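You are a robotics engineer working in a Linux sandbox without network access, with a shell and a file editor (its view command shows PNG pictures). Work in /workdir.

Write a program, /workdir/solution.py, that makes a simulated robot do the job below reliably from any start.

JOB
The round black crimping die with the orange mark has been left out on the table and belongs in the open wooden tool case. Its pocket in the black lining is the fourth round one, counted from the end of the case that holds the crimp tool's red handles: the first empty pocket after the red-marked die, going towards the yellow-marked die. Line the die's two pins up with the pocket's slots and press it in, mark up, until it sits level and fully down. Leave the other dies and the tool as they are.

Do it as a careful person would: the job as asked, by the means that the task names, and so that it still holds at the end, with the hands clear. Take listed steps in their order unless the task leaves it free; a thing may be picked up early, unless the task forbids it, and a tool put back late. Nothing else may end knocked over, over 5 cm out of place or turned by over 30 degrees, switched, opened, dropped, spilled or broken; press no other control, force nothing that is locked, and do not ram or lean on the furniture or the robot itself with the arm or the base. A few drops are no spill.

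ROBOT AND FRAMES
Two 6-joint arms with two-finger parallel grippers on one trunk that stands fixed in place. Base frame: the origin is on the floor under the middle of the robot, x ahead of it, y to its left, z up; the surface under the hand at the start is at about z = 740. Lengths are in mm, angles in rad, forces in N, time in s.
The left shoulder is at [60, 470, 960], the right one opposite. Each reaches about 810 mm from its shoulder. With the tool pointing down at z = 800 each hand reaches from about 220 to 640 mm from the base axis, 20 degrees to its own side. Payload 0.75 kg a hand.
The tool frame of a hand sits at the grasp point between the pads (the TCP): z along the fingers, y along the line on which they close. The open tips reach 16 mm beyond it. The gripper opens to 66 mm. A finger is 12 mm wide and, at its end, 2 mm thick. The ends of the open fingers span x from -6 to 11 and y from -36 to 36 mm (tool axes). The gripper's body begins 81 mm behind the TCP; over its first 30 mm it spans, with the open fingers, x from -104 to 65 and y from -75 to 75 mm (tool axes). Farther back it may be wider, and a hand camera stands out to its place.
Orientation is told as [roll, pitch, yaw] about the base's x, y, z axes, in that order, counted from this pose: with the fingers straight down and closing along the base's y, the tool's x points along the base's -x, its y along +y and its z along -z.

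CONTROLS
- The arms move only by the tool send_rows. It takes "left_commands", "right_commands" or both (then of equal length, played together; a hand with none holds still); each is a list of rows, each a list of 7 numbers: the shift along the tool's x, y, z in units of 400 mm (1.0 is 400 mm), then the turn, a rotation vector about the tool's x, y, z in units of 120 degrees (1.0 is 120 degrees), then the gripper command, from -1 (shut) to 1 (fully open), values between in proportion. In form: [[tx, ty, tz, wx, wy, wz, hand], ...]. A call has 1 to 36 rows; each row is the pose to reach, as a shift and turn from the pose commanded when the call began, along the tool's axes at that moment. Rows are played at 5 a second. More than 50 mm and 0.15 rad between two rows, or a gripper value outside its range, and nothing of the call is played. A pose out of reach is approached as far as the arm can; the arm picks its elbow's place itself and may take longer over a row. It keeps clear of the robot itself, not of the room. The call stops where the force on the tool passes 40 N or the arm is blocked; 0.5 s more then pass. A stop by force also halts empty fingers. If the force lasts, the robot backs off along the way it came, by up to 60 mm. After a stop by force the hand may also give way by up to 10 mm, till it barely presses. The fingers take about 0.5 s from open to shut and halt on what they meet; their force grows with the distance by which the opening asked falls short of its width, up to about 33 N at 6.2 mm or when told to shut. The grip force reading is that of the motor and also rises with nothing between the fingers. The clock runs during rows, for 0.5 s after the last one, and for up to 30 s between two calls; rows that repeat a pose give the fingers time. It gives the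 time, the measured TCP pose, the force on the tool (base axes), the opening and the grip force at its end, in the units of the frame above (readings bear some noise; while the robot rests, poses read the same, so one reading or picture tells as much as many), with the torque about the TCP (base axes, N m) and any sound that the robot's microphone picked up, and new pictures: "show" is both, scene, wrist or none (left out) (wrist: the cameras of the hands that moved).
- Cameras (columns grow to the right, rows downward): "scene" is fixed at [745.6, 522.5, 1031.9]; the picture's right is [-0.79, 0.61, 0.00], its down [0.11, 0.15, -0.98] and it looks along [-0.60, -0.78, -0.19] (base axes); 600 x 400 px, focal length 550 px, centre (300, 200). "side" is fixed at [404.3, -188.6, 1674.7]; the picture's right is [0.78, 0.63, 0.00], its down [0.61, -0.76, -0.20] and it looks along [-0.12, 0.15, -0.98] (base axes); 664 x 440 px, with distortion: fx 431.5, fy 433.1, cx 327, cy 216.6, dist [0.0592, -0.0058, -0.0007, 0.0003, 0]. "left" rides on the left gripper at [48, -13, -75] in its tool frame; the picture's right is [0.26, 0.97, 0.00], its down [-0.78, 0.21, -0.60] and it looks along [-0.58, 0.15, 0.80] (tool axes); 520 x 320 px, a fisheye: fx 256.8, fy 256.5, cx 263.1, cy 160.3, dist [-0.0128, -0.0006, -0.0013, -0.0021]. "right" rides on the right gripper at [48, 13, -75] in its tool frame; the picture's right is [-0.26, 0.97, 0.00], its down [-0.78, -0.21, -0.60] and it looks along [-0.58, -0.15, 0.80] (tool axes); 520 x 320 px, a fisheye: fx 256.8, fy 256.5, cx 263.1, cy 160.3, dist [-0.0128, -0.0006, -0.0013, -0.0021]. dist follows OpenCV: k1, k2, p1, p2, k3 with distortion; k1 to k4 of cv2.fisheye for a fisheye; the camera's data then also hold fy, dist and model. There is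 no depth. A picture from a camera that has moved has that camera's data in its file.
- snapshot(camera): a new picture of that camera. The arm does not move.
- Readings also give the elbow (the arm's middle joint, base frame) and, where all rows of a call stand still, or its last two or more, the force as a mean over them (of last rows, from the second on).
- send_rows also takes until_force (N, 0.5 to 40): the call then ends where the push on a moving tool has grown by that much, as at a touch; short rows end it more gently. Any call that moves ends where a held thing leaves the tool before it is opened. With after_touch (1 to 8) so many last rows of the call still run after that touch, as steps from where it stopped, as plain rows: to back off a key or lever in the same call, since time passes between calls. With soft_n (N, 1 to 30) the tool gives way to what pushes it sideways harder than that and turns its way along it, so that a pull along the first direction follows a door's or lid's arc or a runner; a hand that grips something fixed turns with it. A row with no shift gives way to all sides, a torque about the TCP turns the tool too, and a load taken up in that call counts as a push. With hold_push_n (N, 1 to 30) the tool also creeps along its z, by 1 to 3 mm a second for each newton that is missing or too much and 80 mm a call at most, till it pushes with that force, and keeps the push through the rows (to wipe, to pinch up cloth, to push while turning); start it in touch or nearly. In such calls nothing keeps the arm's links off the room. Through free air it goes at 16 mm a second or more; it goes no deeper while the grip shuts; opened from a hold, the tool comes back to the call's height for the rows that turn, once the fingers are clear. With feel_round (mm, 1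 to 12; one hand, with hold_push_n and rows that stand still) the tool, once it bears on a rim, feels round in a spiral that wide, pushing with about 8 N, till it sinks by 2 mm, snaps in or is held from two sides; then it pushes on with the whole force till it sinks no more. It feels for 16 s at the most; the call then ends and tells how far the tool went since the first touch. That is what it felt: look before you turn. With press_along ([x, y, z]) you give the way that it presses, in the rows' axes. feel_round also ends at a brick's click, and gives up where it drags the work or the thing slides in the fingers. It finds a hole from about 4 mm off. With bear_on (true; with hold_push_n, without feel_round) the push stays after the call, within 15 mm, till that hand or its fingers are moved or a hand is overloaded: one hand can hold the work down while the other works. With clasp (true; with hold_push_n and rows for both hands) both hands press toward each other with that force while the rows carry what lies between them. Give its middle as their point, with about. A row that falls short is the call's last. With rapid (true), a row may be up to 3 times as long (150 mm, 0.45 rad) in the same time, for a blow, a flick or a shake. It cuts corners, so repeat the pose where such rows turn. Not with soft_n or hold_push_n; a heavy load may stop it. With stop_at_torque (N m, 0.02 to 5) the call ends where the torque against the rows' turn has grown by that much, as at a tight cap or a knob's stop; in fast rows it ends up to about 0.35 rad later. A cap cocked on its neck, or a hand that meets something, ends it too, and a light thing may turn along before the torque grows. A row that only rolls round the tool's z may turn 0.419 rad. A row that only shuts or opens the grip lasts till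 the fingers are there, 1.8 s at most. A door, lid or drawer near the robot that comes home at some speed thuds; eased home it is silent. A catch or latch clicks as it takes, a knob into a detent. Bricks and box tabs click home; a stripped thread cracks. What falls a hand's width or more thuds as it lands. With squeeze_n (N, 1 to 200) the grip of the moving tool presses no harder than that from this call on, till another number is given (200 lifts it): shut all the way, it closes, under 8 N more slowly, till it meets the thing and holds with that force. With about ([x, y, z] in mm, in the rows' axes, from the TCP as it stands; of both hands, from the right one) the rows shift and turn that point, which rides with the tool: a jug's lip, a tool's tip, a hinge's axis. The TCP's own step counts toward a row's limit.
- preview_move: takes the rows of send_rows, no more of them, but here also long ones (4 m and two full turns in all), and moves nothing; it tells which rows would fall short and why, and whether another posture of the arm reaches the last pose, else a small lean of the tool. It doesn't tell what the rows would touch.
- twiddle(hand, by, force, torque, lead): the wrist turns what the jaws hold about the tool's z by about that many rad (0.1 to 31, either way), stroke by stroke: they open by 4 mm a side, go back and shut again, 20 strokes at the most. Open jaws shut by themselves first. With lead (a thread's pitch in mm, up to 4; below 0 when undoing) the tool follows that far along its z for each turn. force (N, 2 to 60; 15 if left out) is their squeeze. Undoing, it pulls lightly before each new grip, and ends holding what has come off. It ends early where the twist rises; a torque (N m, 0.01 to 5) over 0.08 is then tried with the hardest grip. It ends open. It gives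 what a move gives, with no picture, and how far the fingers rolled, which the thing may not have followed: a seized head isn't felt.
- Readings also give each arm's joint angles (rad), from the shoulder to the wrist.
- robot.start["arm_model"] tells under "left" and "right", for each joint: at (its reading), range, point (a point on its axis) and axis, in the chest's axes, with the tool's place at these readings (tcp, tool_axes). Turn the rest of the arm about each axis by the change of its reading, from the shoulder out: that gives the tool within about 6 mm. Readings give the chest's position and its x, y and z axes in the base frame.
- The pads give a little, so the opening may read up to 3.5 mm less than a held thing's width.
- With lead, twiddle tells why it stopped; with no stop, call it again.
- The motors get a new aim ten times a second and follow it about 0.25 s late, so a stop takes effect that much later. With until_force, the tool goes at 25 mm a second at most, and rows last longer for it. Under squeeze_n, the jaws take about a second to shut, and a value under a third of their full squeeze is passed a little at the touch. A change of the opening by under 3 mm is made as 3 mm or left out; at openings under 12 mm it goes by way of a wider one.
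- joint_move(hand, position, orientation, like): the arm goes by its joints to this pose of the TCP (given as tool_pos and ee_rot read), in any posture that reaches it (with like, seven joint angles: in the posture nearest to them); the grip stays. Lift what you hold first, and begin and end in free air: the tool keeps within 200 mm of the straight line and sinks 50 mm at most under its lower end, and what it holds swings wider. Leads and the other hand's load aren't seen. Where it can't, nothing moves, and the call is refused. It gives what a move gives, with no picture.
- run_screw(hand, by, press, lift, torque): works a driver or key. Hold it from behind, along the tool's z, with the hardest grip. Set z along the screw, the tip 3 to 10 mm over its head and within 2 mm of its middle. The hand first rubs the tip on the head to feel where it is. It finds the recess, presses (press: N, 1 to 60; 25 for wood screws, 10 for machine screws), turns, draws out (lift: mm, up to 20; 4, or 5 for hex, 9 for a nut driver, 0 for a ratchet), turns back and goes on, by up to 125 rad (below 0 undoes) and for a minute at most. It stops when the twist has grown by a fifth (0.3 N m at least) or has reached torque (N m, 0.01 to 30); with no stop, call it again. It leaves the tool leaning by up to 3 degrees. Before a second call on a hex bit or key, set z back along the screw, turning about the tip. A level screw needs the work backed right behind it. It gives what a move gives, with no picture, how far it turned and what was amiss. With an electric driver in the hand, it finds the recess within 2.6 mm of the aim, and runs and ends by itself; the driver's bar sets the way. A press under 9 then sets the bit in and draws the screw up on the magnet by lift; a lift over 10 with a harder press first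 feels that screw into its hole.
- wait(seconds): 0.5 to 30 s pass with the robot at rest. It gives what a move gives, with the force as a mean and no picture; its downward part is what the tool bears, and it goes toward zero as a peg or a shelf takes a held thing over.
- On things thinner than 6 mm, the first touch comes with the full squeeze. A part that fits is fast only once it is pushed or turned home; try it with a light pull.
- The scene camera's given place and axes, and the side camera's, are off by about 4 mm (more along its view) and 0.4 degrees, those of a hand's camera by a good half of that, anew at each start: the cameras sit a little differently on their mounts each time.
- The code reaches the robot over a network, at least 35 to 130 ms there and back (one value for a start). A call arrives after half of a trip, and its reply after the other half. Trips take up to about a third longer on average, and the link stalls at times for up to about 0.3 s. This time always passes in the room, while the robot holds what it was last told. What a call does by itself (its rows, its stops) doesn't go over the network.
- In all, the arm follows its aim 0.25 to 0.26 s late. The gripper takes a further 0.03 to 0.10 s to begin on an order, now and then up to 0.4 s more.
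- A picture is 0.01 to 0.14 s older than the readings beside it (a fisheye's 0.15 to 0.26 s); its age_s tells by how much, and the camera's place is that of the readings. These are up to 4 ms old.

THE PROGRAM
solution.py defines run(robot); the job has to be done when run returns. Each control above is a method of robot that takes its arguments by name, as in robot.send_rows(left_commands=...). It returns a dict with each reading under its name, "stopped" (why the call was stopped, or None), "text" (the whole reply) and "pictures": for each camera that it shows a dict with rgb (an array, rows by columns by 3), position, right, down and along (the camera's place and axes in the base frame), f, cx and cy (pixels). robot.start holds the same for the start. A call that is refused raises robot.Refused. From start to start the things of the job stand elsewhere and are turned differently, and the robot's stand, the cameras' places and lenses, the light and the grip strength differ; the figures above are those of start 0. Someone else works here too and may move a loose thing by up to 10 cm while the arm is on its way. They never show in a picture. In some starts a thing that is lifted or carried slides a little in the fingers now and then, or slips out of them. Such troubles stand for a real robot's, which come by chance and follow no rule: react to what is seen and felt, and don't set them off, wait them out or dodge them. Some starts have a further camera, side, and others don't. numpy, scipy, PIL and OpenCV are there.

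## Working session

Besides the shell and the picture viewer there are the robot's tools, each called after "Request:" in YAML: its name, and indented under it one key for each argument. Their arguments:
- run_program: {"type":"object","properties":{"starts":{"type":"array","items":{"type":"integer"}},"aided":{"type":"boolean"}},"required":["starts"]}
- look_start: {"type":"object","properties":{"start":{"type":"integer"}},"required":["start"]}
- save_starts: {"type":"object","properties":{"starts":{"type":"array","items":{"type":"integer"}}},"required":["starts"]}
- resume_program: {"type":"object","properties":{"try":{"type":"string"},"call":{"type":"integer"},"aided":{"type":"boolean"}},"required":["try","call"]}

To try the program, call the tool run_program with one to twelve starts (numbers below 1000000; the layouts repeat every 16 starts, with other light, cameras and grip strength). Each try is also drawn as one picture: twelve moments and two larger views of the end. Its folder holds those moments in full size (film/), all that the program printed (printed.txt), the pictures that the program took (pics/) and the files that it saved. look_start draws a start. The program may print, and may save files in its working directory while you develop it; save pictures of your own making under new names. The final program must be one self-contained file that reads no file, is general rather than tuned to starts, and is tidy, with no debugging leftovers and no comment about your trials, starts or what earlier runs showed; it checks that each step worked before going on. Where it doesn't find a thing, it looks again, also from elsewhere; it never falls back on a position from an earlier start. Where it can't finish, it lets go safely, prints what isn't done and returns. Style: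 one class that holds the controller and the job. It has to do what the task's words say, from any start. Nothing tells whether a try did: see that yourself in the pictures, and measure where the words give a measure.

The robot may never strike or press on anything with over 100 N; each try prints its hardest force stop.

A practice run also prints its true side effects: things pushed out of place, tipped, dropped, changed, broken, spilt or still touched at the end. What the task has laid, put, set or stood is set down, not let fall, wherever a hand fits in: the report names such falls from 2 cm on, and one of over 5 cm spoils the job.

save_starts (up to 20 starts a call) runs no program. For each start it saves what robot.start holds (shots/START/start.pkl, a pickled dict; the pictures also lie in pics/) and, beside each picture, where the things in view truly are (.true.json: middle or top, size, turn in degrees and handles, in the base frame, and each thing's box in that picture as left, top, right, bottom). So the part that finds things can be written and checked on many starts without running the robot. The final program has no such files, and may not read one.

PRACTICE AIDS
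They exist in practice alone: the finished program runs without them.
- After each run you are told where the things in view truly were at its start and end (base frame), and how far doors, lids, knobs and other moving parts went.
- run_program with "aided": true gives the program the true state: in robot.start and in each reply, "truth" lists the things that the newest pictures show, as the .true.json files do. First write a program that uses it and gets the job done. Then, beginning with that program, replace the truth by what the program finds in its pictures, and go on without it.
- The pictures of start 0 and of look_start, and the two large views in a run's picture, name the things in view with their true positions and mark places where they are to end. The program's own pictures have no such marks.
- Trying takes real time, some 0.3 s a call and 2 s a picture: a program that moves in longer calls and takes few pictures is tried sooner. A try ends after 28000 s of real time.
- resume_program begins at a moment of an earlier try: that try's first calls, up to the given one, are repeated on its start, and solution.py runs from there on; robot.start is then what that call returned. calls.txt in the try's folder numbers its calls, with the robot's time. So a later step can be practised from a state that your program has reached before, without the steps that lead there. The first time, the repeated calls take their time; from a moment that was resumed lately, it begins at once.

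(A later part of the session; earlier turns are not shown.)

Request:
run_program:
  starts: [10,11,0,14]
  aided: true

```text
start 10: the program ran to its end; ended at 229 s after 114 calls; force stops 0; side effects: none; picture: runs/009_start10/film.png
truly, at the start (base frame, mm): orange marked die middle [569.0, -142.0, 746.0], turned 6.0 degrees; fourth die pocket top [490.0, 177.0, 751.0], turned -90.0 degrees; red marked die middle [491.0, 213.0, 757.0], turned -90.0 degrees; yellow marked die middle [490.0, 102.0, 757.0], turned -90.0 degrees; crimp tool handle middle [539.0, 233.0, 759.0], turned to -0.0 degrees (shut 0.0, open 13.0); small hex key middle [493.0, -2.0, 752.0], turned -90.0 degrees; crimp tool case middle [527.0, 144.0, 755.0], turned -90.0 degrees; locator die middle [482.0, 63.0, 757.0], turned -90.0 degrees; crimp gauge middle [566.0, 210.0, 753.0], turned -84.0 degrees; spare screw packet middle [517.0, 28.0, 757.0], turned -90.0 degrees; crimp tool middle [572.0, 145.0, 759.0], turned -90.0 degrees; test phone cord middle [525.0, 379.0, 769.0]; crimp ram middle [555.0, 45.0, 758.0], slid to -0.0 (shut 0.0, open 4.0); red jumper wire middle [531.0, 361.0, 745.0]; instruction sheet middle [686.0, 134.0, 824.0], its own corners [[742.0, -8.0, 876.0], [742.0, 276.0, 876.0], [630.0, 276.0, 772.0], [630.0, -8.0, 773.0]], 76% lying open; case lid middle [692.0, 144.0, 821.0], turned to 137.0 degrees (shut 0.0, open 137.0)
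truly, at the end (base frame, mm): orange marked die middle [606.0, -79.0, 746.0], turned 7.0 degrees; fourth die pocket top [490.0, 177.0, 751.0], turned -90.0 degrees; test phone cord middle [525.0, 379.0, 769.0]; red jumper wire middle [531.0, 361.0, 745.0]; green tie wire middle [505.0, 521.0, 758.0]; red marked die middle [491.0, 213.0, 757.0], turned -90.0 degrees; phone hook switch middle [600.0, 390.0, 780.0], slid to 0.0 (shut 0.0, open 8.0); carton lid middle [591.0, 451.0, 775.0], turned to 238.7 degrees (shut 0.0, open 240.0); crimp tool handle middle [539.0, 233.0, 759.0], turned to -0.0 degrees (shut 0.0, open 13.0); phone carton middle [593.0, 379.0, 775.0], turned -90.0 degrees; gun lever middle [504.0, 573.0, 753.0], turned to -0.0 degrees (shut 0.0, open 20.0); test phone middle [601.0, 386.0, 771.0], turned -90.0 degrees; termination gun middle [523.0, 577.0, 753.0], turned -90.0 degrees; outer fold of the carton lid middle [589.0, 484.0, 741.0], turned to 0.7 degrees (shut -58.0, open 150.0); zero key middle [660.0, 386.0, 803.0], slid to -0.0 (shut 0.0, open 2.0); hash key middle [660.0, 375.0, 803.0], slid to -0.0 (shut 0.0, open 2.0)
truly, parts that move: crimp tool handle turns from 0 (shut) to 13 (open) degrees: -0 at the start, -0 to -0 on the way, -0 at the end; crimp ram slides from 0 (shut) to 4 (open) mm: -0 at the start, -0 to -0 on the way, -0 at the end; case lid turns from 0 (shut) to 137 (open) degrees: 137 at the start, 137 to 137 on the way, 137 at the end; second case latch turns from 0 (shut) to 110 (open) degrees: 84 at the start, 84 to 84 on the way, 84 at the end; phone hook switch slides from 0 (shut) to 8 (open) mm: 0 at the start, 0 to 0 on the way, 0 at the end; carton lid turns from 0 (shut) to 240 (open) degrees: 238.7 at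 the start, 238.7 to 238.7 on the way, 238.7 at the end; gun lever turns from 0 (shut) to 20 (open) degrees: -0 at the start, -0 to -0 on the way, -0 at the end; outer fold of the carton lid turns from -58 (shut) to 150 (open) degrees: 0.7 at the start, 0.7 to 0.7 on the way, 0.7 at the end
r hand finds a way to take the die.
34 found [609.2 -80.2 736.5] rpy [ -0.6  -0.7 -84. ] 0.89030564 0.9112903225806451
34 DIE [ 121.  -255.1  -22. ] rpy [  0.    0.  -83.2]
Starting the step again: neither hand finds a way to take the die.
42 found [608.6 -80.6 737. ] rpy [ -1.   -0.8 -84.8] 0.8903596 0.8870967741935484
42 DIE [ 120.4 -255.5  -22. ] rpy [  0.   0. -84.]
Starting the step again: neither hand finds a way to take the die.
49 found [609.2 -80.6 736.6] rpy [ -0.3  -0.9 -84.5] 0.8900436 0.928
49 DIE [ 121.  -255.4  -22. ] rpy [  0.    0.  -83.7]
Starting the step again: neither hand finds a way to take the die.
55 found [607.7 -80.4 737.3] rpy [ -1.1  -1.8 -85.6] 0.88132375 0.926829268292683
55 DIE [ 119.5 -255.3  -22. ] rpy [  0.    0.  -84.8]
Starting the step again: neither hand finds a way to take the die.
61 found [608.9 -80.4 736.6] rpy [ -0.1  -0.4 -84. ] 0.88564956 0.9112903225806451
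61 DIE [ 120.7 -255.2  -22. ] rpy [  0.    0.  -83.2]
Starting the step again: neither hand finds a way to take the die.
67 found [608.5 -80.9 735. ] rpy [ -1.   -1.1 -85. ] 0.88261896 0.926829268292683
67 DIE [ 120.3 -255.8  -22. ] rpy [  0.    0.  -84.2]
Starting the step again: neither hand finds a way to take the die.
76 found [608.6 -80.7 737. ] rpy [ -0.9  -0.8 -84.9] 0.88506997 0.904
76 DIE [ 120.4 -255.5  -22. ] rpy [  0.    0.  -84.1]
Starting the step again: neither hand finds a way to take the die.
83 found [608.7 -80.5 736.7] rpy [ -0.7  -1.4 -85. ] 0.8840656 0.8943089430894309
83 DIE [ 120.5 -255.4  -22. ] rpy [  0.    0.  -84.2]
Starting the step again: neither hand finds a way to take the die.
90 found [609.  -79.9 736.5] rpy [ -0.6  -0.5 -84.3] 0.88892126 0.9435483870967742
90 DIE [ 120.8 -254.8  -22. ] rpy [  0.    0.  -83.6]
Starting the step again: neither hand finds a way to take the die.
97 found [608.4 -80.6 737.3] rpy [ -0.3  -1.3 -84.8] 0.8914367 0.9516129032258065
97 DIE [ 120.2 -255.5  -22. ] rpy [  0.   0. -84.]
Starting the step again: neither hand finds a way to take the die.
104 found [608.4 -80.8 737.7] rpy [ -0.7  -1.8 -85.4] 0.8825295 0.926829268292683
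104 DIE [ 120.2 -255.6  -22. ] rpy [  0.    0.  -84.6]
Starting the step again: neither hand finds a way to take the die.
111 found [608.8 -80.7 735.5] rpy [ -0.3  -1.6 -85.3] 0.8864762 0.9349593495934959
111 DIE [ 120.5 -255.5  -22. ] rpy [  0.    0.  -84.5]
Starting the step again: neither hand finds a way to take the die.
Not done: the die is not pressed home in its pocket.

start 11: the program ran to its end; ended at 169 s after 126 calls; force stops 0; side effects: none; picture: runs/009_start11/film.png
truly, at the start (base frame, mm): orange marked die middle [672.0, -260.0, 746.0], turned 162.0 degrees; fourth die pocket top [490.0, 77.0, 751.0], turned -90.0 degrees; red marked die middle [491.0, 113.0, 757.0], turned -90.0 degrees; small hex key middle [493.0, -102.0, 752.0], turned -90.0 degrees; yellow marked die middle [490.0, 2.0, 757.0], turned -90.0 degrees; crimp tool handle middle [539.0, 133.0, 759.0], turned to -0.0 degrees (shut 0.0, open 13.0); crimp tool case middle [527.0, 44.0, 755.0], turned -90.0 degrees; spare screw packet middle [517.0, -72.0, 757.0], turned -90.0 degrees; locator die middle [482.0, -37.0, 757.0], turned -90.0 degrees; crimp gauge middle [566.0, 110.0, 753.0], turned -84.0 degrees; test phone cord middle [525.0, 279.0, 769.0]; crimp ram middle [555.0, -55.0, 758.0], slid to -0.0 (shut 0.0, open 4.0); red jumper wire middle [531.0, 261.0, 745.0]; crimp tool middle [572.0, 45.0, 759.0], turned -90.0 degrees; phone hook switch middle [600.0, 290.0, 780.0], slid to 0.0 (shut 0.0, open 8.0); phone carton middle [593.0, 279.0, 775.0], turned -90.0 degrees
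truly, at the end (base frame, mm): orange marked die middle [492.0, 76.0, 757.0], turned -90.0 degrees; fourth die pocket top [490.0, 77.0, 751.0], turned -90.0 degrees; green tie wire middle [505.0, 421.0, 758.0]; gun lever middle [504.0, 473.0, 753.0], turned to -0.0 degrees (shut 0.0, open 20.0); test phone cord middle [525.0, 279.0, 769.0]; termination gun middle [522.0, 477.0, 753.0], turned -90.0 degrees; wire hook middle [529.0, 513.0, 751.0], turned -56.0 degrees; carton lid middle [591.0, 351.0, 775.0], turned to 238.7 degrees (shut 0.0, open 240.0); red jumper wire middle [531.0, 261.0, 745.0]; phone hook switch middle [600.0, 290.0, 780.0], slid to 0.0 (shut 0.0, open 8.0); small hex key middle [493.0, -102.0, 752.0], turned -90.0 degrees; outer fold of the carton lid middle [589.0, 384.0, 741.0], turned to 0.7 degrees (shut -58.0, open 150.0); phone carton middle [593.0, 279.0, 775.0], turned -90.0 degrees; test phone middle [601.0, 286.0, 771.0], turned -90.0 degrees; spare screw packet middle [517.0, -72.0, 757.0], turned -90.0 degrees; star key middle [660.0, 298.0, 803.0], slid to -0.0 (shut 0.0, open 2.0)
truly, parts that move: crimp tool handle turns from 0 (shut) to 13 (open) degrees: -0 at the start, -0 to -0 on the way, -0 at the end; crimp ram slides from 0 (shut) to 4 (open) mm: -0 at the start, -0 to -0 on the way, -0 at the end; phone hook switch slides from 0 (shut) to 8 (open) mm: 0 at the start, 0 to 0 on the way, 0 at the end; case lid turns from 0 (shut) to 137 (open) degrees: 137 at the start, 137 to 137 on the way, 137 at the end; gun lever turns from 0 (shut) to 20 (open) degrees: -0 at the start, -0 to -0 on the way, -0 at the end; carton lid turns from 0 (shut) to 240 (open) degrees: 238.7 at the start, 238.7 to 238.7 on the way, 238.7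 at the end; outer fold of the carton lid turns from -58 (shut) to 150 (open) degrees: 0.7 at the start, 0.7 to 0.7 on the way, 0.7 at the end; star key slides from 0 (shut) to 2 (open) mm: -0 at the start, -0 to -0 on the way, -0 at the end
0.18, 0.85] [0.6 0.7 0.4]
87 held die [-0.1  0.8 -1.6] rpy [ -0.3   0.1 179.8] in hand [ 3.9  0.2 22.1] rpy [-179.8   20.8    0.4]
   TRUE 88 [489.0, 77.0, 766.0] -90.0 1 [760.0, 773.0]
89 case left [491.2  80.9 762. ] rpy [0.  0.  0.1] share 0.87 n 250 score 0.83 err [-0.9 -1.6] -0.4 tip [-0.9 -0.   3.3]
89   top share 0.96 n 55 score 0.80 [ 4.1  0.1 21.7] rpy [-179.8   20.9    0.4] [0.5, 0.18, 0.76] [0.5 0.7 0.4]
89 held die [-0.3  0.1 -2.9] rpy [   0.1   -0.  -179.9] in hand [ 4.1  0.1 21.7] rpy [-179.8   20.9    0.4]
   TRUE 90 [491.0, 77.0, 765.0] -89.0 1 [758.0, 771.0]
   TRUE 91 [491.0, 78.0, 757.0] -90.0 0 [751.0, 763.0]
96 case left [489.8  79.7 762. ] rpy [ 0.   0.  -0.6] share 0.94 n 418 score 0.93 err [-0.3 -1.7] -0.7 tip [ 3.5 -0.  65.5]
96   top share 0.96 n 55 score 0.86 [ -0.7   0.4 -10.7] rpy [   1.6   -4.3 -179.6] [0.95, 0.6, 1.76] [2.7 2.3 0.9]
98 case left [490.5  79.6 762. ] rpy [ 0.   0.  -0.6] share 0.93 n 364 score 0.91 err [-0.3 -1.6] -0.9 tip [ -5.7 -21.4  38.6]
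100 case left [489.5  79.9 762. ] rpy [ 0.   0.  -0.6] share 0.95 n 274 score 0.90 err [-0.1 -1.7] -1.4 tip [-3.6 37.7 35.5]
100   top share 0.96 n 109 score 0.87 [ -0.1   0.9 -11.9] rpy [  -0.8   -3.2 -179.4] [0.25, 0.29, 0.23] [1.3 0.9 0.5]
100 DIE [ -0.1   0.9 -11.9] rpy [  -0.8   -3.2 -179.4]
106 case left [490.   79.8 762. ] rpy [ 0.   0.  -0.6] share 0.86 n 311 score 0.88 err [-0.4 -1.7] -1.1 tip [-0.3 -0.7 12.4]
109 case left [490.2  79.9 762. ] rpy [ 0.   0.  -0.6] share 0.87 n 291 score 0.87 err [-0.4 -1.6] -0.9 tip [ 1.9 -0.3  4.9]
   TRUE 111 [492.0, 76.0, 757.0] -90.0 0 [751.0, 763.0]
111 pressed [8.4, -7.4, 20.2] [6.16, -6.13, 20.29]
112 case left [490.2  79.8 762. ] rpy [ 0.   0.  -0.6] share 0.87 n 269 score 0.86 err [-0.4 -1.7] -1.1 tip [ 1.7 -0.4  0.4]
117 case left [490.2  79.6 762. ] rpy [ 0.   0.  -0.6] share 0.93 n 388 score 0.93 err [-0.3 -1.6] -0.7 tip [ 1.9  0.6 62. ]
117   top share 0.88 n 50 score 0.87 [  0.8  -0.2 -11.5] rpy [  -0.8   -4.  -179.9] [0.98, 0.58, 1.71] [2.6 2.2 0.8]
120 case left [490.5  80.1 762. ] rpy [ 0.   0.  -0.6] share 0.95 n 403 score 0.91 err [-0.3 -1.6] -0.8 tip [ -2.9 -24.4  39.6]
123 case left [489.7  79.3 762. ] rpy [ 0.   0.  -0.5] share 0.94 n 281 score 0.91 err [-0.2 -1.7] -1.1 tip [-4.3 38.3 38.8]
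123   top share 0.93 n 102 score 0.88 [  1.4  -0.6 -11.7] rpy [   0.5   -2.2 -179.6] [0.26, 0.32, 0.23] [1.4 1.  0.5]
123 DIE [  1.4  -0.6 -11.7] rpy [   0.5   -2.2 -179.6]
The die sits level and fully down in its pocket.

start 0: the program ran to its end; ended at 168 s after 116 calls; force stops 0; side effects: none; picture: runs/009_start0/film.png
truly, at the start (base frame, mm): orange marked die middle [461.0, -288.0, 746.0], turned -53.0 degrees; fourth die pocket top [390.0, 77.0, 751.0], turned -90.0 degrees; test set power switch middle [631.0, -466.0, 889.0], turned to -14.0 degrees (shut -14.0, open 14.0); red marked die middle [391.0, 113.0, 757.0], turned -90.0 degrees; yellow marked die middle [390.0, 2.0, 757.0], turned -90.0 degrees; locator die middle [382.0, -37.0, 757.0], turned -90.0 degrees; crimp tool case middle [427.0, 44.0, 755.0], turned -90.0 degrees; crimp tool handle middle [439.0, 133.0, 759.0], turned to -0.0 degrees (shut 0.0, open 13.0); crimp gauge middle [466.0, 110.0, 753.0], turned -84.0 degrees; spare screw packet middle [417.0, -72.0, 757.0], turned -90.0 degrees; crimp tool middle [472.0, 45.0, 759.0], turned -90.0 degrees; crimp ram middle [455.0, -55.0, 758.0], slid to -0.0 (shut 0.0, open 4.0); small hex key middle [393.0, -102.0, 752.0], turned -90.0 degrees; test phone cord middle [425.0, 279.0, 769.0]; instruction sheet middle [586.0, 34.0, 824.0], its own corners [[642.0, -108.0, 876.0], [642.0, 176.0, 876.0], [530.0, 176.0, 772.0], [530.0, -108.0, 773.0]], 76% lying open; case lid middle [592.0, 44.0, 821.0], turned to 137.0 degrees (shut 0.0, open 137.0)
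truly, at the end (base frame, mm): orange marked die middle [392.0, 75.0, 757.0], turned -90.0 degrees; fourth die pocket top [390.0, 77.0, 751.0], turned -90.0 degrees; green tie wire middle [405.0, 421.0, 758.0]; test phone cord middle [425.0, 279.0, 769.0]; gun lever middle [404.0, 473.0, 753.0], turned to -0.0 degrees (shut 0.0, open 20.0); carton lid middle [491.0, 352.0, 775.0], turned to 238.7 degrees (shut 0.0, open 240.0); termination gun middle [422.0, 477.0, 753.0], turned -90.0 degrees; phone hook switch middle [500.0, 290.0, 780.0], slid to 0.0 (shut 0.0, open 8.0); wire hook middle [429.0, 513.0, 751.0], turned -56.0 degrees; red jumper wire middle [431.0, 261.0, 745.0]; outer fold of the carton lid middle [489.0, 384.0, 741.0], turned to 0.7 degrees (shut -58.0, open 150.0); phone carton middle [493.0, 279.0, 775.0], turned -90.0 degrees; test phone middle [501.0, 286.0, 771.0], turned -90.0 degrees; small hex key middle [393.0, -102.0, 752.0], turned -90.0 degrees; test set power switch middle [631.0, -466.0, 889.0], turned to -14.0 degrees (shut -14.0, open 14.0); gun lever middle [543.0, 484.0, 753.0], turned to -0.0 degrees (shut 0.0, open 20.0)
truly, parts that move: test set power switch turns from -14 (shut) to 14 (open) degrees: -14 at the start, -14 to -14 on the way, -14 at the end; crimp tool handle turns from 0 (shut) to 13 (open) degrees: -0 at the start, -0 to -0 on the way, -0 at the end; crimp ram slides from 0 (shut) to 4 (open) mm: -0 at the start, -0 to -0 on the way, -0 at the end; case lid turns from 0 (shut) to 137 (open) degrees: 137 at the start, 137 to 137 on the way, 137 at the end; gun lever turns from 0 (shut) to 20 (open) degrees: -0 at the start, -0 to -0 on the way, -0 at the end; carton lid turns from 0 (shut) to 240 (open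) degrees: 238.7 at the start, 238.7 to 238.7 on the way, 238.7 at the end; phone hook switch slides from 0 (shut) to 8 (open) mm: 0 at the start, 0 to 0 on the way, 0 at the end; outer fold of the carton lid turns from -58 (shut) to 150 (open) degrees: 0.7 at the start, 0.7 to 0.7 on the way, 0.7 at the end
-179.9   12.8    0.1] [0.5, 0.17, 0.71] [0.6 0.8 0.4]
79 held die [ 0.2 -1.1 -1.2] rpy [   0.2    0.1 -180. ] in hand [ 4.1  0.1 22.3] rpy [-179.9   12.8    0.1]
   TRUE 80 [390.0, 76.0, 765.0] -90.0 0 [759.0, 772.0]
81 case left [388.6  75.6 762. ] rpy [0.  0.  0.5] share 0.91 n 242 score 0.86 err [ 0.6 -0.3] -1.1 tip [-0.4 -0.9  3.2]
81   top share 0.98 n 56 score 0.84 [ 4.   0.1 22.4] rpy [-179.9   12.5    0.2] [0.5, 0.17, 0.72] [0.6 0.8 0.4]
81 held die [-0.4 -0.8 -3.7] rpy [  0.2   0.1 179.9] in hand [ 4.   0.1 22.4] rpy [-179.9   12.5    0.2]
   TRUE 82 [391.0, 76.0, 764.0] -90.0 0 [757.0, 770.0]
   TRUE 83 [391.0, 76.0, 757.0] -90.0 0 [751.0, 763.0]
88 case left [388.3  74.8 762. ] rpy [0.  0.  0.4] share 0.95 n 365 score 0.94 err [ 0.6 -0.1] -1.2 tip [ 1.3 -1.  63.5]
88   top share 1.00 n 57 score 0.86 [  0.3  -1.2 -12.6] rpy [   2.2   -2.1 -179.6] [0.92, 0.63, 1.66] [2.8 2.6 0.8]
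90 case left [388.4  75.1 762. ] rpy [0.  0.  0.3] share 0.93 n 346 score 0.92 err [ 0.8 -0.1] -1.1 tip [ -2.4 -23.6  38.9]
92 case left [389.1  75.1 762. ] rpy [0.  0.  0.5] share 0.96 n 287 score 0.91 err [ 0.6 -0.2] -1.1 tip [-5.8 36.8 37.7]
92   top share 1.00 n 109 score 0.87 [ -0.1  -0.8 -12.1] rpy [  -0.4   -2.7 -179.5] [0.26, 0.31, 0.2] [1.4 1.  0.5]
92 DIE [ -0.1  -0.8 -12.1] rpy [  -0.4   -2.7 -179.5]
97 case left [388.5  75.1 762. ] rpy [0.  0.  0.4] share 0.93 n 293 score 0.91 err [ 0.7 -0.2] -1.3 tip [-0.6 -1.2 11.3]
100 case left [388.6  75.2 762. ] rpy [0.  0.  0.3] share 0.93 n 267 score 0.90 err [ 0.6 -0.3] -1.3 tip [-0.2 -1.8  4. ]
102 pressed [-10.7, 11.9, 19.0] [-10.3, 11.76, 19.04]
103 case left [388.9  75.2 762. ] rpy [0.  0.  0.4] share 0.90 n 248 score 0.89 err [ 0.6 -0.2] -1.3 tip [-0.  -1.7  0.2]
   TRUE 104 [392.0, 75.0, 757.0] -90.0 0 [751.0, 763.0]
108 case left [388.4  75.  762. ] rpy [0.  0.  0.3] share 0.95 n 378 score 0.93 err [ 0.7 -0.1] -1.3 tip [ 0.9 -1.1 61.3]
108   top share 0.98 n 56 score 0.86 [  0.2  -1.4 -11.9] rpy [   0.2   -4.4 -179.8] [0.91, 0.62, 1.73] [2.7 2.3 0.8]
110 case left [388.1  75.5 762. ] rpy [0.  0.  0.3] share 0.93 n 363 score 0.92 err [ 0.7 -0.1] -1.2 tip [ -2.3 -25.2  45.2]
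112 case left [389.2  74.9 762. ] rpy [0.  0.  0.4] share 0.92 n 275 score 0.90 err [ 0.6 -0.2] -1.1 tip [-7.2 36.  37.4]
112   top share 0.98 n 104 score 0.87 [  0.7  -1.5 -11.9] rpy [   0.6   -2.2 -179.6] [0.28, 0.37, 0.23] [1.6 1.1 0.5]
112 DIE [  0.7  -1.5 -11.9] rpy [   0.6   -2.2 -179.6]
The die sits level and fully down in its pocket.

start 14: the program ran to its end; ended at 399 s after 301 calls; force stops 0; side effects: none; picture: runs/009_start14/film.png
truly, at the start (base frame, mm): orange marked die middle [529.0, -262.0, 746.0], turned 29.0 degrees; fourth die pocket top [490.0, 77.0, 751.0], turned -90.0 degrees; yellow marked die middle [490.0, 2.0, 757.0], turned -90.0 degrees; red marked die middle [491.0, 113.0, 757.0], turned -90.0 degrees; locator die middle [482.0, -37.0, 757.0], turned -90.0 degrees; small hex key middle [493.0, -102.0, 752.0], turned -90.0 degrees; crimp tool case middle [527.0, 44.0, 755.0], turned -90.0 degrees; crimp tool handle middle [539.0, 133.0, 759.0], turned to -0.0 degrees (shut 0.0, open 13.0); spare screw packet middle [517.0, -72.0, 757.0], turned -90.0 degrees; crimp tool middle [572.0, 45.0, 759.0], turned -90.0 degrees; crimp ram middle [555.0, -55.0, 758.0], slid to -0.0 (shut 0.0, open 4.0); crimp gauge middle [566.0, 110.0, 753.0], turned -84.0 degrees; instruction sheet middle [686.0, 34.0, 824.0], its own corners [[742.0, -108.0, 876.0], [742.0, 176.0, 876.0], [630.0, 176.0, 772.0], [630.0, -108.0, 773.0]], 76% lying open; case lid middle [692.0, 44.0, 821.0], turned to 137.0 degrees (shut 0.0, open 137.0); phone carton middle [593.0, 279.0, 775.0], turned -90.0 degrees; test phone middle [601.0, 286.0, 771.0], turned -90.0 degrees
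truly, at the end (base frame, mm): orange marked die middle [490.0, 76.0, 757.0], turned -89.0 degrees; fourth die pocket top [488.0, 77.0, 751.0], turned -90.0 degrees; gun lever middle [504.0, 473.0, 753.0], turned to -0.0 degrees (shut 0.0, open 20.0); test phone cord middle [525.0, 279.0, 769.0]; termination gun middle [522.0, 477.0, 753.0], turned -90.0 degrees; wire hook middle [529.0, 513.0, 751.0], turned -56.0 degrees; carton lid middle [591.0, 351.0, 775.0], turned to 238.7 degrees (shut 0.0, open 240.0); outer fold of the carton lid middle [589.0, 384.0, 741.0], turned to 0.7 degrees (shut -58.0, open 150.0); phone carton middle [593.0, 279.0, 775.0], turned -90.0 degrees; small hex key middle [492.0, -101.0, 752.0], turned -90.0 degrees; test phone middle [601.0, 286.0, 771.0], turned -90.0 degrees; clamp screw middle [547.0, 601.0, 756.0], turned to -0.0 degrees (shut 0.0, open 360.0); red marked die middle [490.0, 114.0, 757.0], turned -90.0 degrees; spare screw packet middle [516.0, -71.0, 757.0], turned -90.0 degrees; crimp tool handle middle [538.0, 133.0, 759.0], turned to -0.0 degrees (shut 0.0, open 13.0); locator die middle [479.0, -36.0, 757.0], turned -90.0 degrees
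truly, parts that move: crimp tool handle turns from 0 (shut) to 13 (open) degrees: -0 at the start, -0 to -0 on the way, -0 at the end; crimp ram slides from 0 (shut) to 4 (open) mm: -0 at the start, -0 to -0 on the way, -0 at the end; case lid turns from 0 (shut) to 137 (open) degrees: 137 at the start, 137 to 137 on the way, 137 at the end; second case latch turns from 0 (shut) to 110 (open) degrees: 84 at the start, 84 to 84.5 on the way, 84.5 at the end; gun lever turns from 0 (shut) to 20 (open) degrees: -0 at the start, -0 to -0 on the way, -0 at the end; carton lid turns from 0 (shut) to 240 (open) degrees: 238.7 at the start, 238.7 to 238.7 on the way, 238.7 at the end; phone hook switch slides from 0 (shut) to 8 (open) mm: 0 at the start, 0 to 0 on the way, 0 at the end; outer fold of the carton lid turns from -58 (shut) to 150 (open) degrees: 0.7 at the start, 0.7 to 0.7 on the way, 0.7 at the end
78.8   32.6    1.2] [0.49, 0.16, 0.77] [0.5 0.5 0.4]
264 held die [ 1.6 -1.1  1. ] rpy [  0.    0.3 180. ] in hand [ 3.5  0.1 21.8] rpy [-178.8   32.6    1.2]
   TRUE 265 [488.0, 77.0, 767.0] -89.0 1 [760.0, 774.0]
266 case left [488.5  76.7 762. ] rpy [0.  0.  0.5] share 0.87 n 238 score 0.72 err [-0.2  0.1] -0.6 tip [-2.  -0.4  3.3]
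266   top share 0.96 n 55 score 0.66 [ 3.5  0.2 21.8] rpy [-178.9   32.6    1.2] [0.49, 0.16, 0.78] [0.5 0.5 0.4]
266 held die [ 0.4 -0.2 -2.5] rpy [  0.2   0.2 179.7] in hand [ 3.5  0.2 21.8] rpy [-178.9   32.6    1.2]
   TRUE 268 [488.0, 77.0, 757.0] -89.0 0 [751.0, 763.0]
273 case left [488.2  76.8 762. ] rpy [0.  0.  0.8] share 0.91 n 368 score 0.93 err [-0.8  0.2] 0.3 tip [ 2.1 -0.2 61.4]
273   top share 1.00 n 57 score 0.86 [ -1.1  -0.5 -11.8] rpy [   1.7   -2.3 -179.5] [0.87, 0.57, 1.51] [2.6 2.3 0.8]
275 case left [488.2  76.9 762. ] rpy [0.  0.  0.7] share 0.90 n 368 score 0.91 err [-0.6  0.2] 0.4 tip [ -3.4 -23.9  41.4]
277 case left [488.6  77.1 762. ] rpy [0.  0.  0.6] share 0.90 n 247 score 0.90 err [-0.8 -0. ] 0.0 tip [-8.  38.3 36.3]
277   top share 0.99 n 106 score 0.87 [ -1.1  -0.1 -11.8] rpy [   0.4   -2.3 -179.4] [0.28, 0.34, 0.24] [1.5 1.  0.5]
277 DIE [ -1.1  -0.1 -11.8] rpy [   0.4   -2.3 -179.4]
283 case left [488.4  77.2 762. ] rpy [0.  0.  0.7] share 0.89 n 277 score 0.89 err [-0.8  0.2] 0.3 tip [ 0.3  0.7 10.8]
286 case left [488.5  77.4 762. ] rpy [0.  0.  0.7] share 0.89 n 239 score 0.90 err [-0.7  0.1] 0.1 tip [-1.1 -0.8  3.4]
   TRUE 287 [489.0, 76.0, 757.0] -89.0 0 [751.0, 763.0]
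   TRUE 288 [490.0, 76.0, 757.0] -89.0 0 [751.0, 763.0]
288 pressed [-10.2, 8.5, 18.6] [-11.19, 10.34, 19.11]
289 case left [488.6  77.7 762. ] rpy [0.  0.  0.8] share 0.87 n 229 score 0.89 err [-0.7  0.1] 0.4 tip [-0.2 -1.4  0.4]
294 case left [488.2  76.7 762. ] rpy [0.  0.  0.8] share 0.93 n 372 score 0.93 err [-0.7  0.2] 0.3 tip [ 0.2  0.3 62. ]
294   top share 1.00 n 57 score 0.87 [ -0.2  -1.8 -10.9] rpy [  1.4  -3.1 179.9] [0.94, 0.57, 1.65] [2.6 2.3 0.8]
296 case left [488.   77.1 762. ] rpy [0.  0.  0.7] share 0.92 n 403 score 0.91 err [-0.7  0.1] 0.5 tip [ -3.  -26.   46.1]
299 case left [488.7  77.  762. ] rpy [0.  0.  0.7] share 0.89 n 263 score 0.90 err [-0.8  0.1] 0.1 tip [-7.7 36.6 36.7]
299   top share 0.96 n 100 score 0.87 [  0.5  -1.5 -12.1] rpy [   0.2   -1.7 -179.7] [0.27, 0.35, 0.24] [1.6 1.  0.5]
299 DIE [  0.5  -1.5 -12.1] rpy [   0.2   -1.7 -179.7]
The die sits level and fully down in its pocket.
```

```bash
cd /workdir; grep -v "  top " runs/009_start14/printed.txt | cut -c1-190 | head -150
```

```text
   TRUE 1 [529.0, -262.0, 746.0] 29.0 0 [740.0, 752.0]
7 case left [488.3  76.2 762. ] rpy [0.  0.  0.7] share 0.98 n 567 score 0.91 err [-0.5  0.2] 0.8 tip [-11.5 -41.6 190.3]
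11 mount [ 45.6 -12.3 -72.6] [ 49.1  13.3 -74. ] {'right', 'left'}
13 case right [490.2  78.9 762. ] rpy [ 0.   0.  -0.6] share 0.98 n 362 score 0.87 err [-0.7  0.5] -1.6 tip [  25.2 -108.2   64.7]
18 found [ 528.7 -264.   734.9] rpy [ -0.2  -1.3 -61.2] 0.91982806 0.952755905511811
18 DIE [  42.3 -342.5  -22. ] rpy [  0.    0.  -60.5]
18 PLAN right side 0 lean 21.0 yaws [-60.5 104.3] [ 29.  -75.    3.3] rpy [ -9.2  -6.8 100.6]
21 die ('[ 528.5 -263.5  740. ] rpy [  0.    0.  -61.2]', 'share 1.00 n 158 score 0.92', 'err', array([-1.6,  0. ]), 1.5, 'tip', array([-9.7,  0.7, 70.2]))
24 die ('[ 528.3 -262.9  740. ] rpy [  0.    0.  -61.3]', 'share 0.97 n 184 score 0.91', 'err', array([-2. ,  0.1]), 1.2, 'tip', array([ 0.1, -0.7, 20.3]))
27 die ('[ 527.9 -262.7  740. ] rpy [  0.    0.  -61.5]', 'share 0.92 n 182 score 0.88', 'err', array([-1.9, -0.1]), 0.7, 'tip', array([0.1, 0.2, 3.3]))
   TRUE 28 [528.0, -263.0, 746.0] 29.0 0 [740.0, 752.0]
28 opening 28.6
29 die ('[ 527.6 -263.   740. ] rpy [  0.    0.  -61.6]', 'share 0.93 n 148 score 0.84', 'err', array([-1.8, -0.3]), 0.6, 'tip', array([0.1, 0.3, 3.2]))
29 held [ 3.7 -0.3 18.7] rpy [ 179.3  -21.  -179.6]
   TRUE 30 [527.0, -263.0, 760.0] 29.0 0 [753.0, 766.0]
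   TRUE 31 [519.0, -219.0, 760.0] 133.0 5 [752.0, 769.0]
   STOP 32 stopped in row 5 (right hand): the held thing left the tool; the commanded pose is now the measured one | 
   TRUE 32 [521.0, -213.0, 746.0] 147.0 0 [740.0, 752.0]
Starting the step again: the right hand has lost its hold on the die.
38 found [ 523.6 -214.6  737.9] rpy [-0.5 -0.9 56.9] 0.9189775 0.8396946564885496
38 DIE [  36.7 -293.1  -22. ] rpy [ 0.   0.  57.5]
38 PLAN right side 270 lean 27.0 yaws [-32.5  40. ] [ 29. -55.   0.] rpy [  0.   0. 130.]
40 die ('[ 520.8 -213.   740. ] rpy [ 0.   0.  56.8]', 'share 0.82 n 141 score 0.92', 'err', array([-2.4, -0.2]), 1.5, 'tip', array([ 3.3, 10.2, 66. ]))
43 die ('[ 520.4 -211.9  740. ] rpy [ 0.   0.  56.5]', 'share 0.77 n 159 score 0.91', 'err', array([-2.7,  0.2]), 0.9, 'tip', array([ 1.5, -0.4, 20. ]))
46 die ('[ 520.  -211.3  740. ] rpy [ 0.   0.  56.3]', 'share 0.73 n 151 score 0.86', 'err', array([-2.7,  0.1]), 0.6, 'tip', array([ 0.9, -2.2,  4.9]))
   TRUE 47 [521.0, -212.0, 746.0] 147.0 1 [740.0, 753.0]
47 opening 53.2
48 die ('[ 520.8 -210.1  740. ] rpy [ 0.   0.  55.6]', 'share 0.74 n 137 score 0.85', 'err', array([-2.7,  0.3]), 0.4, 'tip', array([-0.6, -1.8,  4.7]))
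48 held [ 6.1  0.6 19. ] rpy [-152.9   -0.5   90.5]
   STOP 49 stopped in row 6 (right hand): the held thing left the tool; the commanded pose is now the measured one | 
   TRUE 49 [519.0, -213.0, 746.0] 146.0 0 [740.0, 752.0]
Starting the step again: the right hand has lost its hold on the die.
55 found [ 520.8 -217.7  737.2] rpy [-1.1 -0.1 56. ] 0.9178932 0.8625954198473282
55 DIE [  33.9 -296.3  -22. ] rpy [ 0.   0.  56.6]
55 PLAN right side 180 lean 6.0 yaws [-123.4  -41.3] [  29.  -118.     3.1] rpy [-11.4   1.2 139.9]
59 die ('[ 519.4 -212.5  740. ] rpy [ 0.   0.  55.7]', 'share 0.89 n 143 score 0.93', 'err', array([-2.1,  0.2]), 1.7, 'tip', array([ 2.2, -2.8, 63. ]))
62 die ('[ 518.9 -211.2  740. ] rpy [ 0.   0.  55.8]', 'share 0.86 n 167 score 0.91', 'err', array([-1.4,  0.8]), 0.9, 'tip', array([-0.9, -1.4, 19.1]))
64 die ('[ 518.8 -211.   740. ] rpy [ 0.  0. 56.]', 'share 0.84 n 174 score 0.89', 'err', array([-0.8,  1.3]), 0.9, 'tip', array([ 0.3, -1.3,  3.9]))
   TRUE 65 [520.0, -213.0, 746.0] 146.0 0 [740.0, 752.0]
65 opening 28.6
66 die ('[ 519.8 -211.7  740. ] rpy [ 0.   0.  55.9]', 'share 0.82 n 137 score 0.85', 'err', array([-0.9,  1.2]), 0.7, 'tip', array([-0.1, -0.2,  3.3]))
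66 held [ 2.9 -0.2 18.9] rpy [179.7   5.7  -0.2]
   TRUE 67 [518.0, -214.0, 758.0] 147.0 1 [752.0, 765.0]
   TRUE 68 [520.0, -212.0, 761.0] 146.0 2 [754.0, 768.0]
   TRUE 69 [518.0, -197.0, 761.0] -130.0 1 [755.0, 768.0]
   TRUE 70 [516.0, -197.0, 786.0] -130.0 2 [779.0, 793.0]
   TRUE 71 [518.0, -43.0, 793.0] -130.0 12 [784.0, 803.0]
72 case right [489.5  78.8 762. ] rpy [ 0.   0.  -0.4] share 0.97 n 133 score 0.90 err [-1.1 -0. ] -1.7 tip [  28.7 -119.6   30.7]
72 held die [  29.2 -118.5   24.5] rpy [-12.    0.4 139.7] in hand [ 3.6 -0.2 21.8] rpy [179.8   7.6  -0. ]
   TRUE 73 [518.0, -43.0, 776.0] -130.0 11 [767.0, 785.0]
   TRUE 74 [518.0, -43.0, 776.0] -130.0 11 [767.0, 786.0]
   TRUE 75 [517.0, -42.0, 778.0] -130.0 11 [769.0, 787.0]
76 case right [489.4  78.8 762. ] rpy [ 0.   0.  -0.4] share 0.99 n 136 score 0.90 err [-1.1  0.3] -1.4 tip [  27.6 -119.1   15.7]
76 held die [  28.2 -118.3    9.4] rpy [-10.9   1.3 139.9] in hand [ 3.4 -0.2 22. ] rpy [179.9   7.3  -0.1]
   TRUE 77 [518.0, -40.0, 771.0] -130.0 11 [762.0, 780.0]
78 case right [489.5  79.  762. ] rpy [ 0.   0.  -0.4] share 0.99 n 144 score 0.89 err [-1.   0.2] -1.3 tip [  27.9 -117.     8.8]
78 held die [  28.6 -116.3    2.2] rpy [-11.4   0.9 139.8] in hand [ 3.3 -0.3 22.3] rpy [179.9   7.3   0. ]
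   TRUE 79 [518.0, -41.0, 768.0] -131.0 0 [762.0, 774.0]
87 case left [488.3  76.5 762. ] rpy [0.  0.  0.3] share 0.96 n 284 score 0.91 err [-0.3 -0.1] 0.6 tip [  33.3 -123.5   61.3]
90 case left [488.3  76.6 762. ] rpy [0.  0.  0.1] share 0.97 n 211 score 0.88 err [-0.3 -0.1] 0.5 tip [  28.8 -147.    42.5]
93 case left [488.4  76.4 762. ] rpy [0.  0.  0.5] share 0.91 n 332 score 0.89 err [-0.4 -0.1] -0.4 tip [ 27.1 -84.7  38. ]
93 DIE [  27.7 -117.2    0. ] rpy [  0.    0.  138.9]
93 PLAN left side None lean 32.0 yaws [-41.1  -0. ] [0. 0. 0.] rpy [  0.   0. 180.]
97 case left [488.3  76.5 762. ] rpy [0.  0.  0.3] share 0.99 n 232 score 0.90 err [-0.3 -0.1] 0.3 tip [  14.6 -107.4   63.5]
100 case left [488.4  76.4 762. ] rpy [0.  0.  0.4] share 0.94 n 225 score 0.84 err [-0.3 -0.2] 0.6 tip [  27.1 -118.6   24.1]
103 case left [488.4  76.5 762. ] rpy [0.  0.  0.4] share 0.92 n 220 score 0.77 err [-0.4 -0.1] 0.1 tip [  27.2 -117.7    4.5]
   TRUE 104 [518.0, -42.0, 768.0] -131.0 0 [762.0, 774.0]
104 opening 28.6
105 case left [487.9  76.5 762. ] rpy [0.  0.  0.5] share 0.93 n 200 score 0.77 err [-0.4 -0.1] 0.3 tip [  27.3 -118.2    4.8]
105 held [ 5.7 -0.  19.3] rpy [179.5  32.   -0.4]
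   TRUE 106 [517.0, -39.0, 774.0] -131.0 1 [767.0, 780.0]
   TRUE 107 [516.0, -40.0, 781.0] -131.0 0 [775.0, 788.0]
   TRUE 108 [515.0, 67.0, 784.0] -131.0 0 [777.0, 790.0]
   TRUE 109 [488.0, 76.0, 781.0] -90.0 9 [771.0, 792.0]
110 case left [489.9  76.  762. ] rpy [0.  0.  0.5] share 0.88 n 356 score 0.79 err [-0.2  0.1] -0.6 tip [-2.2 -0.4 21.6]
110 held die [-3.1 -0.5 16.8] rpy [  0.4  -0.2 179.6] in hand None
   TRUE 111 [489.0, 76.0, 766.0] -91.0 9 [756.0, 776.0]
   TRUE 112 [490.0, 76.0, 767.0] -90.0 9 [757.0, 777.0]
   TRUE 113 [489.0, 76.0, 766.0] -90.0 9 [756.0, 777.0]
114 case left [489.5  75.9 762. ] rpy [0.  0.  0.5] share 0.87 n 259 score 0.75 err [-0.1  0.1] -0.6 tip [-0.6 -0.6  6.4]
114 held die [-1.5 -0.6  1.6] rpy [ -0.   -0.3 179.9] in hand None
   TRUE 115 [490.0, 76.0, 767.0] -90.0 9 [757.0, 777.0]
116 case left [489.7  76.  762. ] rpy [0.  0.  0.4] share 0.85 n 265 score 0.76 err [-0.2  0.1] -0.6 tip [ 0.2 -0.6  7.4]
116 held die [-0.7 -0.6  2.6] rpy [ -0.1  -0.1 179.8] in hand None
   TRUE 117 [491.0, 75.0, 763.0] -90.0 8 [753.0, 773.0]
118 case left [489.4  76.1 762. ] rpy [0.  0.  0.4] share 0.90 n 256 score 0.74 err [-0.2  0.1] -0.5 tip [ 1.3 -1.4  3. ]
118 held die [ 0.4 -1.5 -1.8] rpy [  0.3   0.1 179.9] in hand None
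   TRUE 119 [492.0, 75.0, 763.0] -90.0 8 [753.0, 773.0]
120 case left [490.   76.3 762. ] rpy [0.  0.  0.4] share 0.90 n 257 score 0.74 err [-0.1  0.1] -0.4 tip [ 1.8 -1.6  3. ]
120 held die [ 1.  -1.7 -1.8] rpy [  0.3   0.4 179.8] in hand None
122 case left [490.   76.2 762. ] rpy [0.  0.  0.5] share 0.89 n 253 score 0.74 err [-0.2  0.1] -0.5 tip [ 1.9 -1.6  3. ]
122 held die [ 1.  -1.6 -1.8] rpy [  0.3   0.4 179.6] in hand None
   TRUE 123 [492.0, 75.0, 763.0] -90.0 9 [753.0, 773.0]
124 case left [489.9  76.1 762. ] rpy [0.  0.  0.5] share 0.89 n 250 score 0.74 err [-0.2  0.1] -0.5 tip [ 1.7 -1.6  3.1]
124 held die [ 0.8 -1.6 -1.7] rpy [ -0.1  -0.  179.7] in hand None
   TRUE 125 [492.0, 77.0, 763.0] -90.0 9 [753.0, 773.0]
   TRUE 126 [490.0, 78.0, 763.0] -90.0 9 [753.0, 773.0]
   TRUE 127 [491.0, 78.0, 764.0] -90.0 9 [754.0, 774.0]
128 case left [489.9  76.2 762. ] rpy [0.  0.  0.5] share 0.90 n 254 score 0.74 err [-0.2  0.1] -0.7 tip [0.8 1.2 3.8]
128 held die [-0.1  1.3 -1. ] rpy [ -0.5  -0.2 179.8] in hand None
   TRUE 129 [490.0, 78.0, 763.0] -90.0 9 [753.0, 773.0]
   TRUE 130 [490.0, 78.0, 763.0] -90.0 9 [753.0, 774.0]
   TRUE 131 [490.0, 78.0, 764.0] -90.0 9 [754.0, 774.0]
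132 case left [489.9  75.9 762. ] rpy [0.  0.  0.5] share 0.87 n 244 score 0.74 err [-0.1  0.1] -0.5 tip [0.  1.2 4.1]
132 held die [-0.9  1.3 -0.7] rpy [ -0.3  -0.2 179.8] in hand None
   TRUE 133 [491.0, 76.0, 766.0] -90.0 9 [756.0, 776.0]
   TRUE 134 [491.0, 77.0, 766.0] -90.0 9 [756.0, 776.0]
136 case left [489.7  75.8 762. ] rpy [0.  0.  0.4] share 0.89 n 273 score 0.75 err [-0.2  0.1] -0.5 tip [1.  0.3 6.5]
136 held die [0.1 0.3 1.7] rpy [  -0.2   -0.  -179.9] in hand None
   TRUE 137 [491.0, 77.0, 763.0] -90.0 8 [753.0, 773.0]
138 case left [489.8  76.2 762. ] rpy [0.  0.  0.4] share 0.87 n 249 score 0.74 err [-0.1  0. ] -0.4 tip [1.4 0.5 3.2]
138 held die [ 0.5  0.5 -1.6] rpy [ -0.    0.6 179.7] in hand None
   TRUE 139 [491.0, 77.0, 763.0] -91.0 8 [753.0, 773.0]
140 case left [489.8  76.2 762. ] rpy [0.  0.  0.4] share 0.90 n 252 score 0.74 err [-0.2  0.2] -0.4 tip [1.2 0.5 3.1]
140 held die [ 0.3  0.5 -1.7] rpy [ -0.2   0.2 179.3] in hand None
   TRUE 141 [492.0, 77.0, 763.0] -90.0 8 [753.0, 773.0]
142 case left [489.8  76.2 762. ] rpy [0.  0.  0.5] share 0.90 n 251 score 0.74 err [-0.2  0. ] -0.4 tip [1.6 0.2 3.1]
142 held die [ 0.7  0.2 -1.7] rpy [ -0.2   0.1 179.7] in hand None
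   TRUE 143 [492.0, 76.0, 763.0] -90.0 8 [753.0, 773.0]
144 case left [489.7  76.2 762. ] rpy [0.  0.  0.5] share 0.88 n 251 score 0.74 err [-0.2  0. ] -0.5 tip [ 2.1 -0.7  3.1]
144 held die [ 1.3 -0.7 -1.7] rpy [  0.1   0.3 179.8] in hand None
   TRUE 145 [490.0, 78.0, 764.0] -91.0 9 [754.0, 774.0]
   TRUE 146 [490.0, 76.0, 766.0] -90.0 9 [756.0, 776.0]
   TRUE 147 [492.0, 76.0, 769.0] -90.0 9 [759.0, 779.0]
148 case left [488.8  76.3 762. ] rpy [0.  0.  0.6] share 0.92 n 323 score 0.77 err [-0.2  0.1] -0.5 tip [ 2.5 -1.7  9.1]
148 held die [ 1.6 -1.7  4.3] rpy [ -0.   -0.1 179.8] in hand None
   TRUE 149 [490.0, 76.0, 768.0] -90.0 8 [758.0, 778.0]
150 case left [488.8  76.2 762. ] rpy [0.  0.  0.6] share 0.89 n 303 score 0.76 err [-0.2  0.1] -0.6 tip [ 1.2 -0.8  7.8]
150 held die [ 0.4 -0.9  3. ] rpy [   0.1    0.1 -179.8] in hand None
   TRUE 151 [489.0, 77.0, 765.0] -90.0 8 [755.0, 774.0]
152 case left [488.9  76.6 762. ] rpy [0.  0.  0.6] share 0.88 n 256 score 0.74 err [-0.2  0.1] -0.4 tip [-0.  -0.7  4.8]
152 held die [-0.9 -0.7  0. ] rpy [ -0.    0.2 179.6] in hand None
   TRUE 153 [489.0, 77.0, 763.0] -90.0 9 [753.0, 773.0]
154 case left [488.8  76.6 762. ] rpy [0.  0.  0.5] share 0.90 n 248 score 0.74 err [-0.2  0. ] -0.6 tip [ 0.1 -0.   3.1]
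154 held die [-0.8 -0.  -1.7] rpy [ -0.1   0.1 179.7] in hand None
   TRUE 155 [490.0, 76.0, 763.0] -90.0 8 [753.0, 773.0]
156 case left [488.5  76.6 762. ] rpy [0.  0.  0.6] share 0.87 n 241 score 0.74 err [-0.1  0.1] -0.7 tip [ 0.8 -0.7  3.1]
156 held die [-0.1 -0.7 -1.8] rpy [  0.1   0.1 179.6] in hand None
   TRUE 157 [490.0, 76.0, 763.0] -90.0 9 [753.0, 773.0]
158 case left [488.6  76.6 762. ] rpy [0.  0.  0.4] share 0.87 n 245 score 0.74 err [-0.1  0.1] -0.7 tip [ 0.8 -0.8  2.9]
158 held die [-0.1 -0.8 -1.9] rpy [   0.4   -0.1 -179.9] in hand None
   TRUE 159 [490.0, 77.0, 763.0] -91.0 9 [753.0, 773.0]
   TRUE 160 [489.0, 78.0, 763.0] -91.0 9 [753.0, 773.0]
   TRUE 161 [489.0, 78.0, 763.0] -90.0 9 [753.0, 773.0]
162 case left [488.5  76.2 762. ] rpy [0.  0.  0.5] share 0.90 n 245 score 0.73 err [-0.1  0.1] -0.3 tip [-0.   1.3  3.4]
162 held die [-0.9  1.3 -1.4] rpy [ -0.2  -0.  179.7] in hand None
   TRUE 163 [489.0, 79.0, 764.0] -90.0 9 [754.0, 774.0]
   TRUE 164 [489.0, 79.0, 765.0] -90.0 9 [755.0, 775.0]
   TRUE 165 [489.0, 79.0, 765.0] -90.0 9 [755.0, 776.0]
   TRUE 166 [489.0, 79.0, 766.0] -90.0 9 [755.0, 776.0]
```

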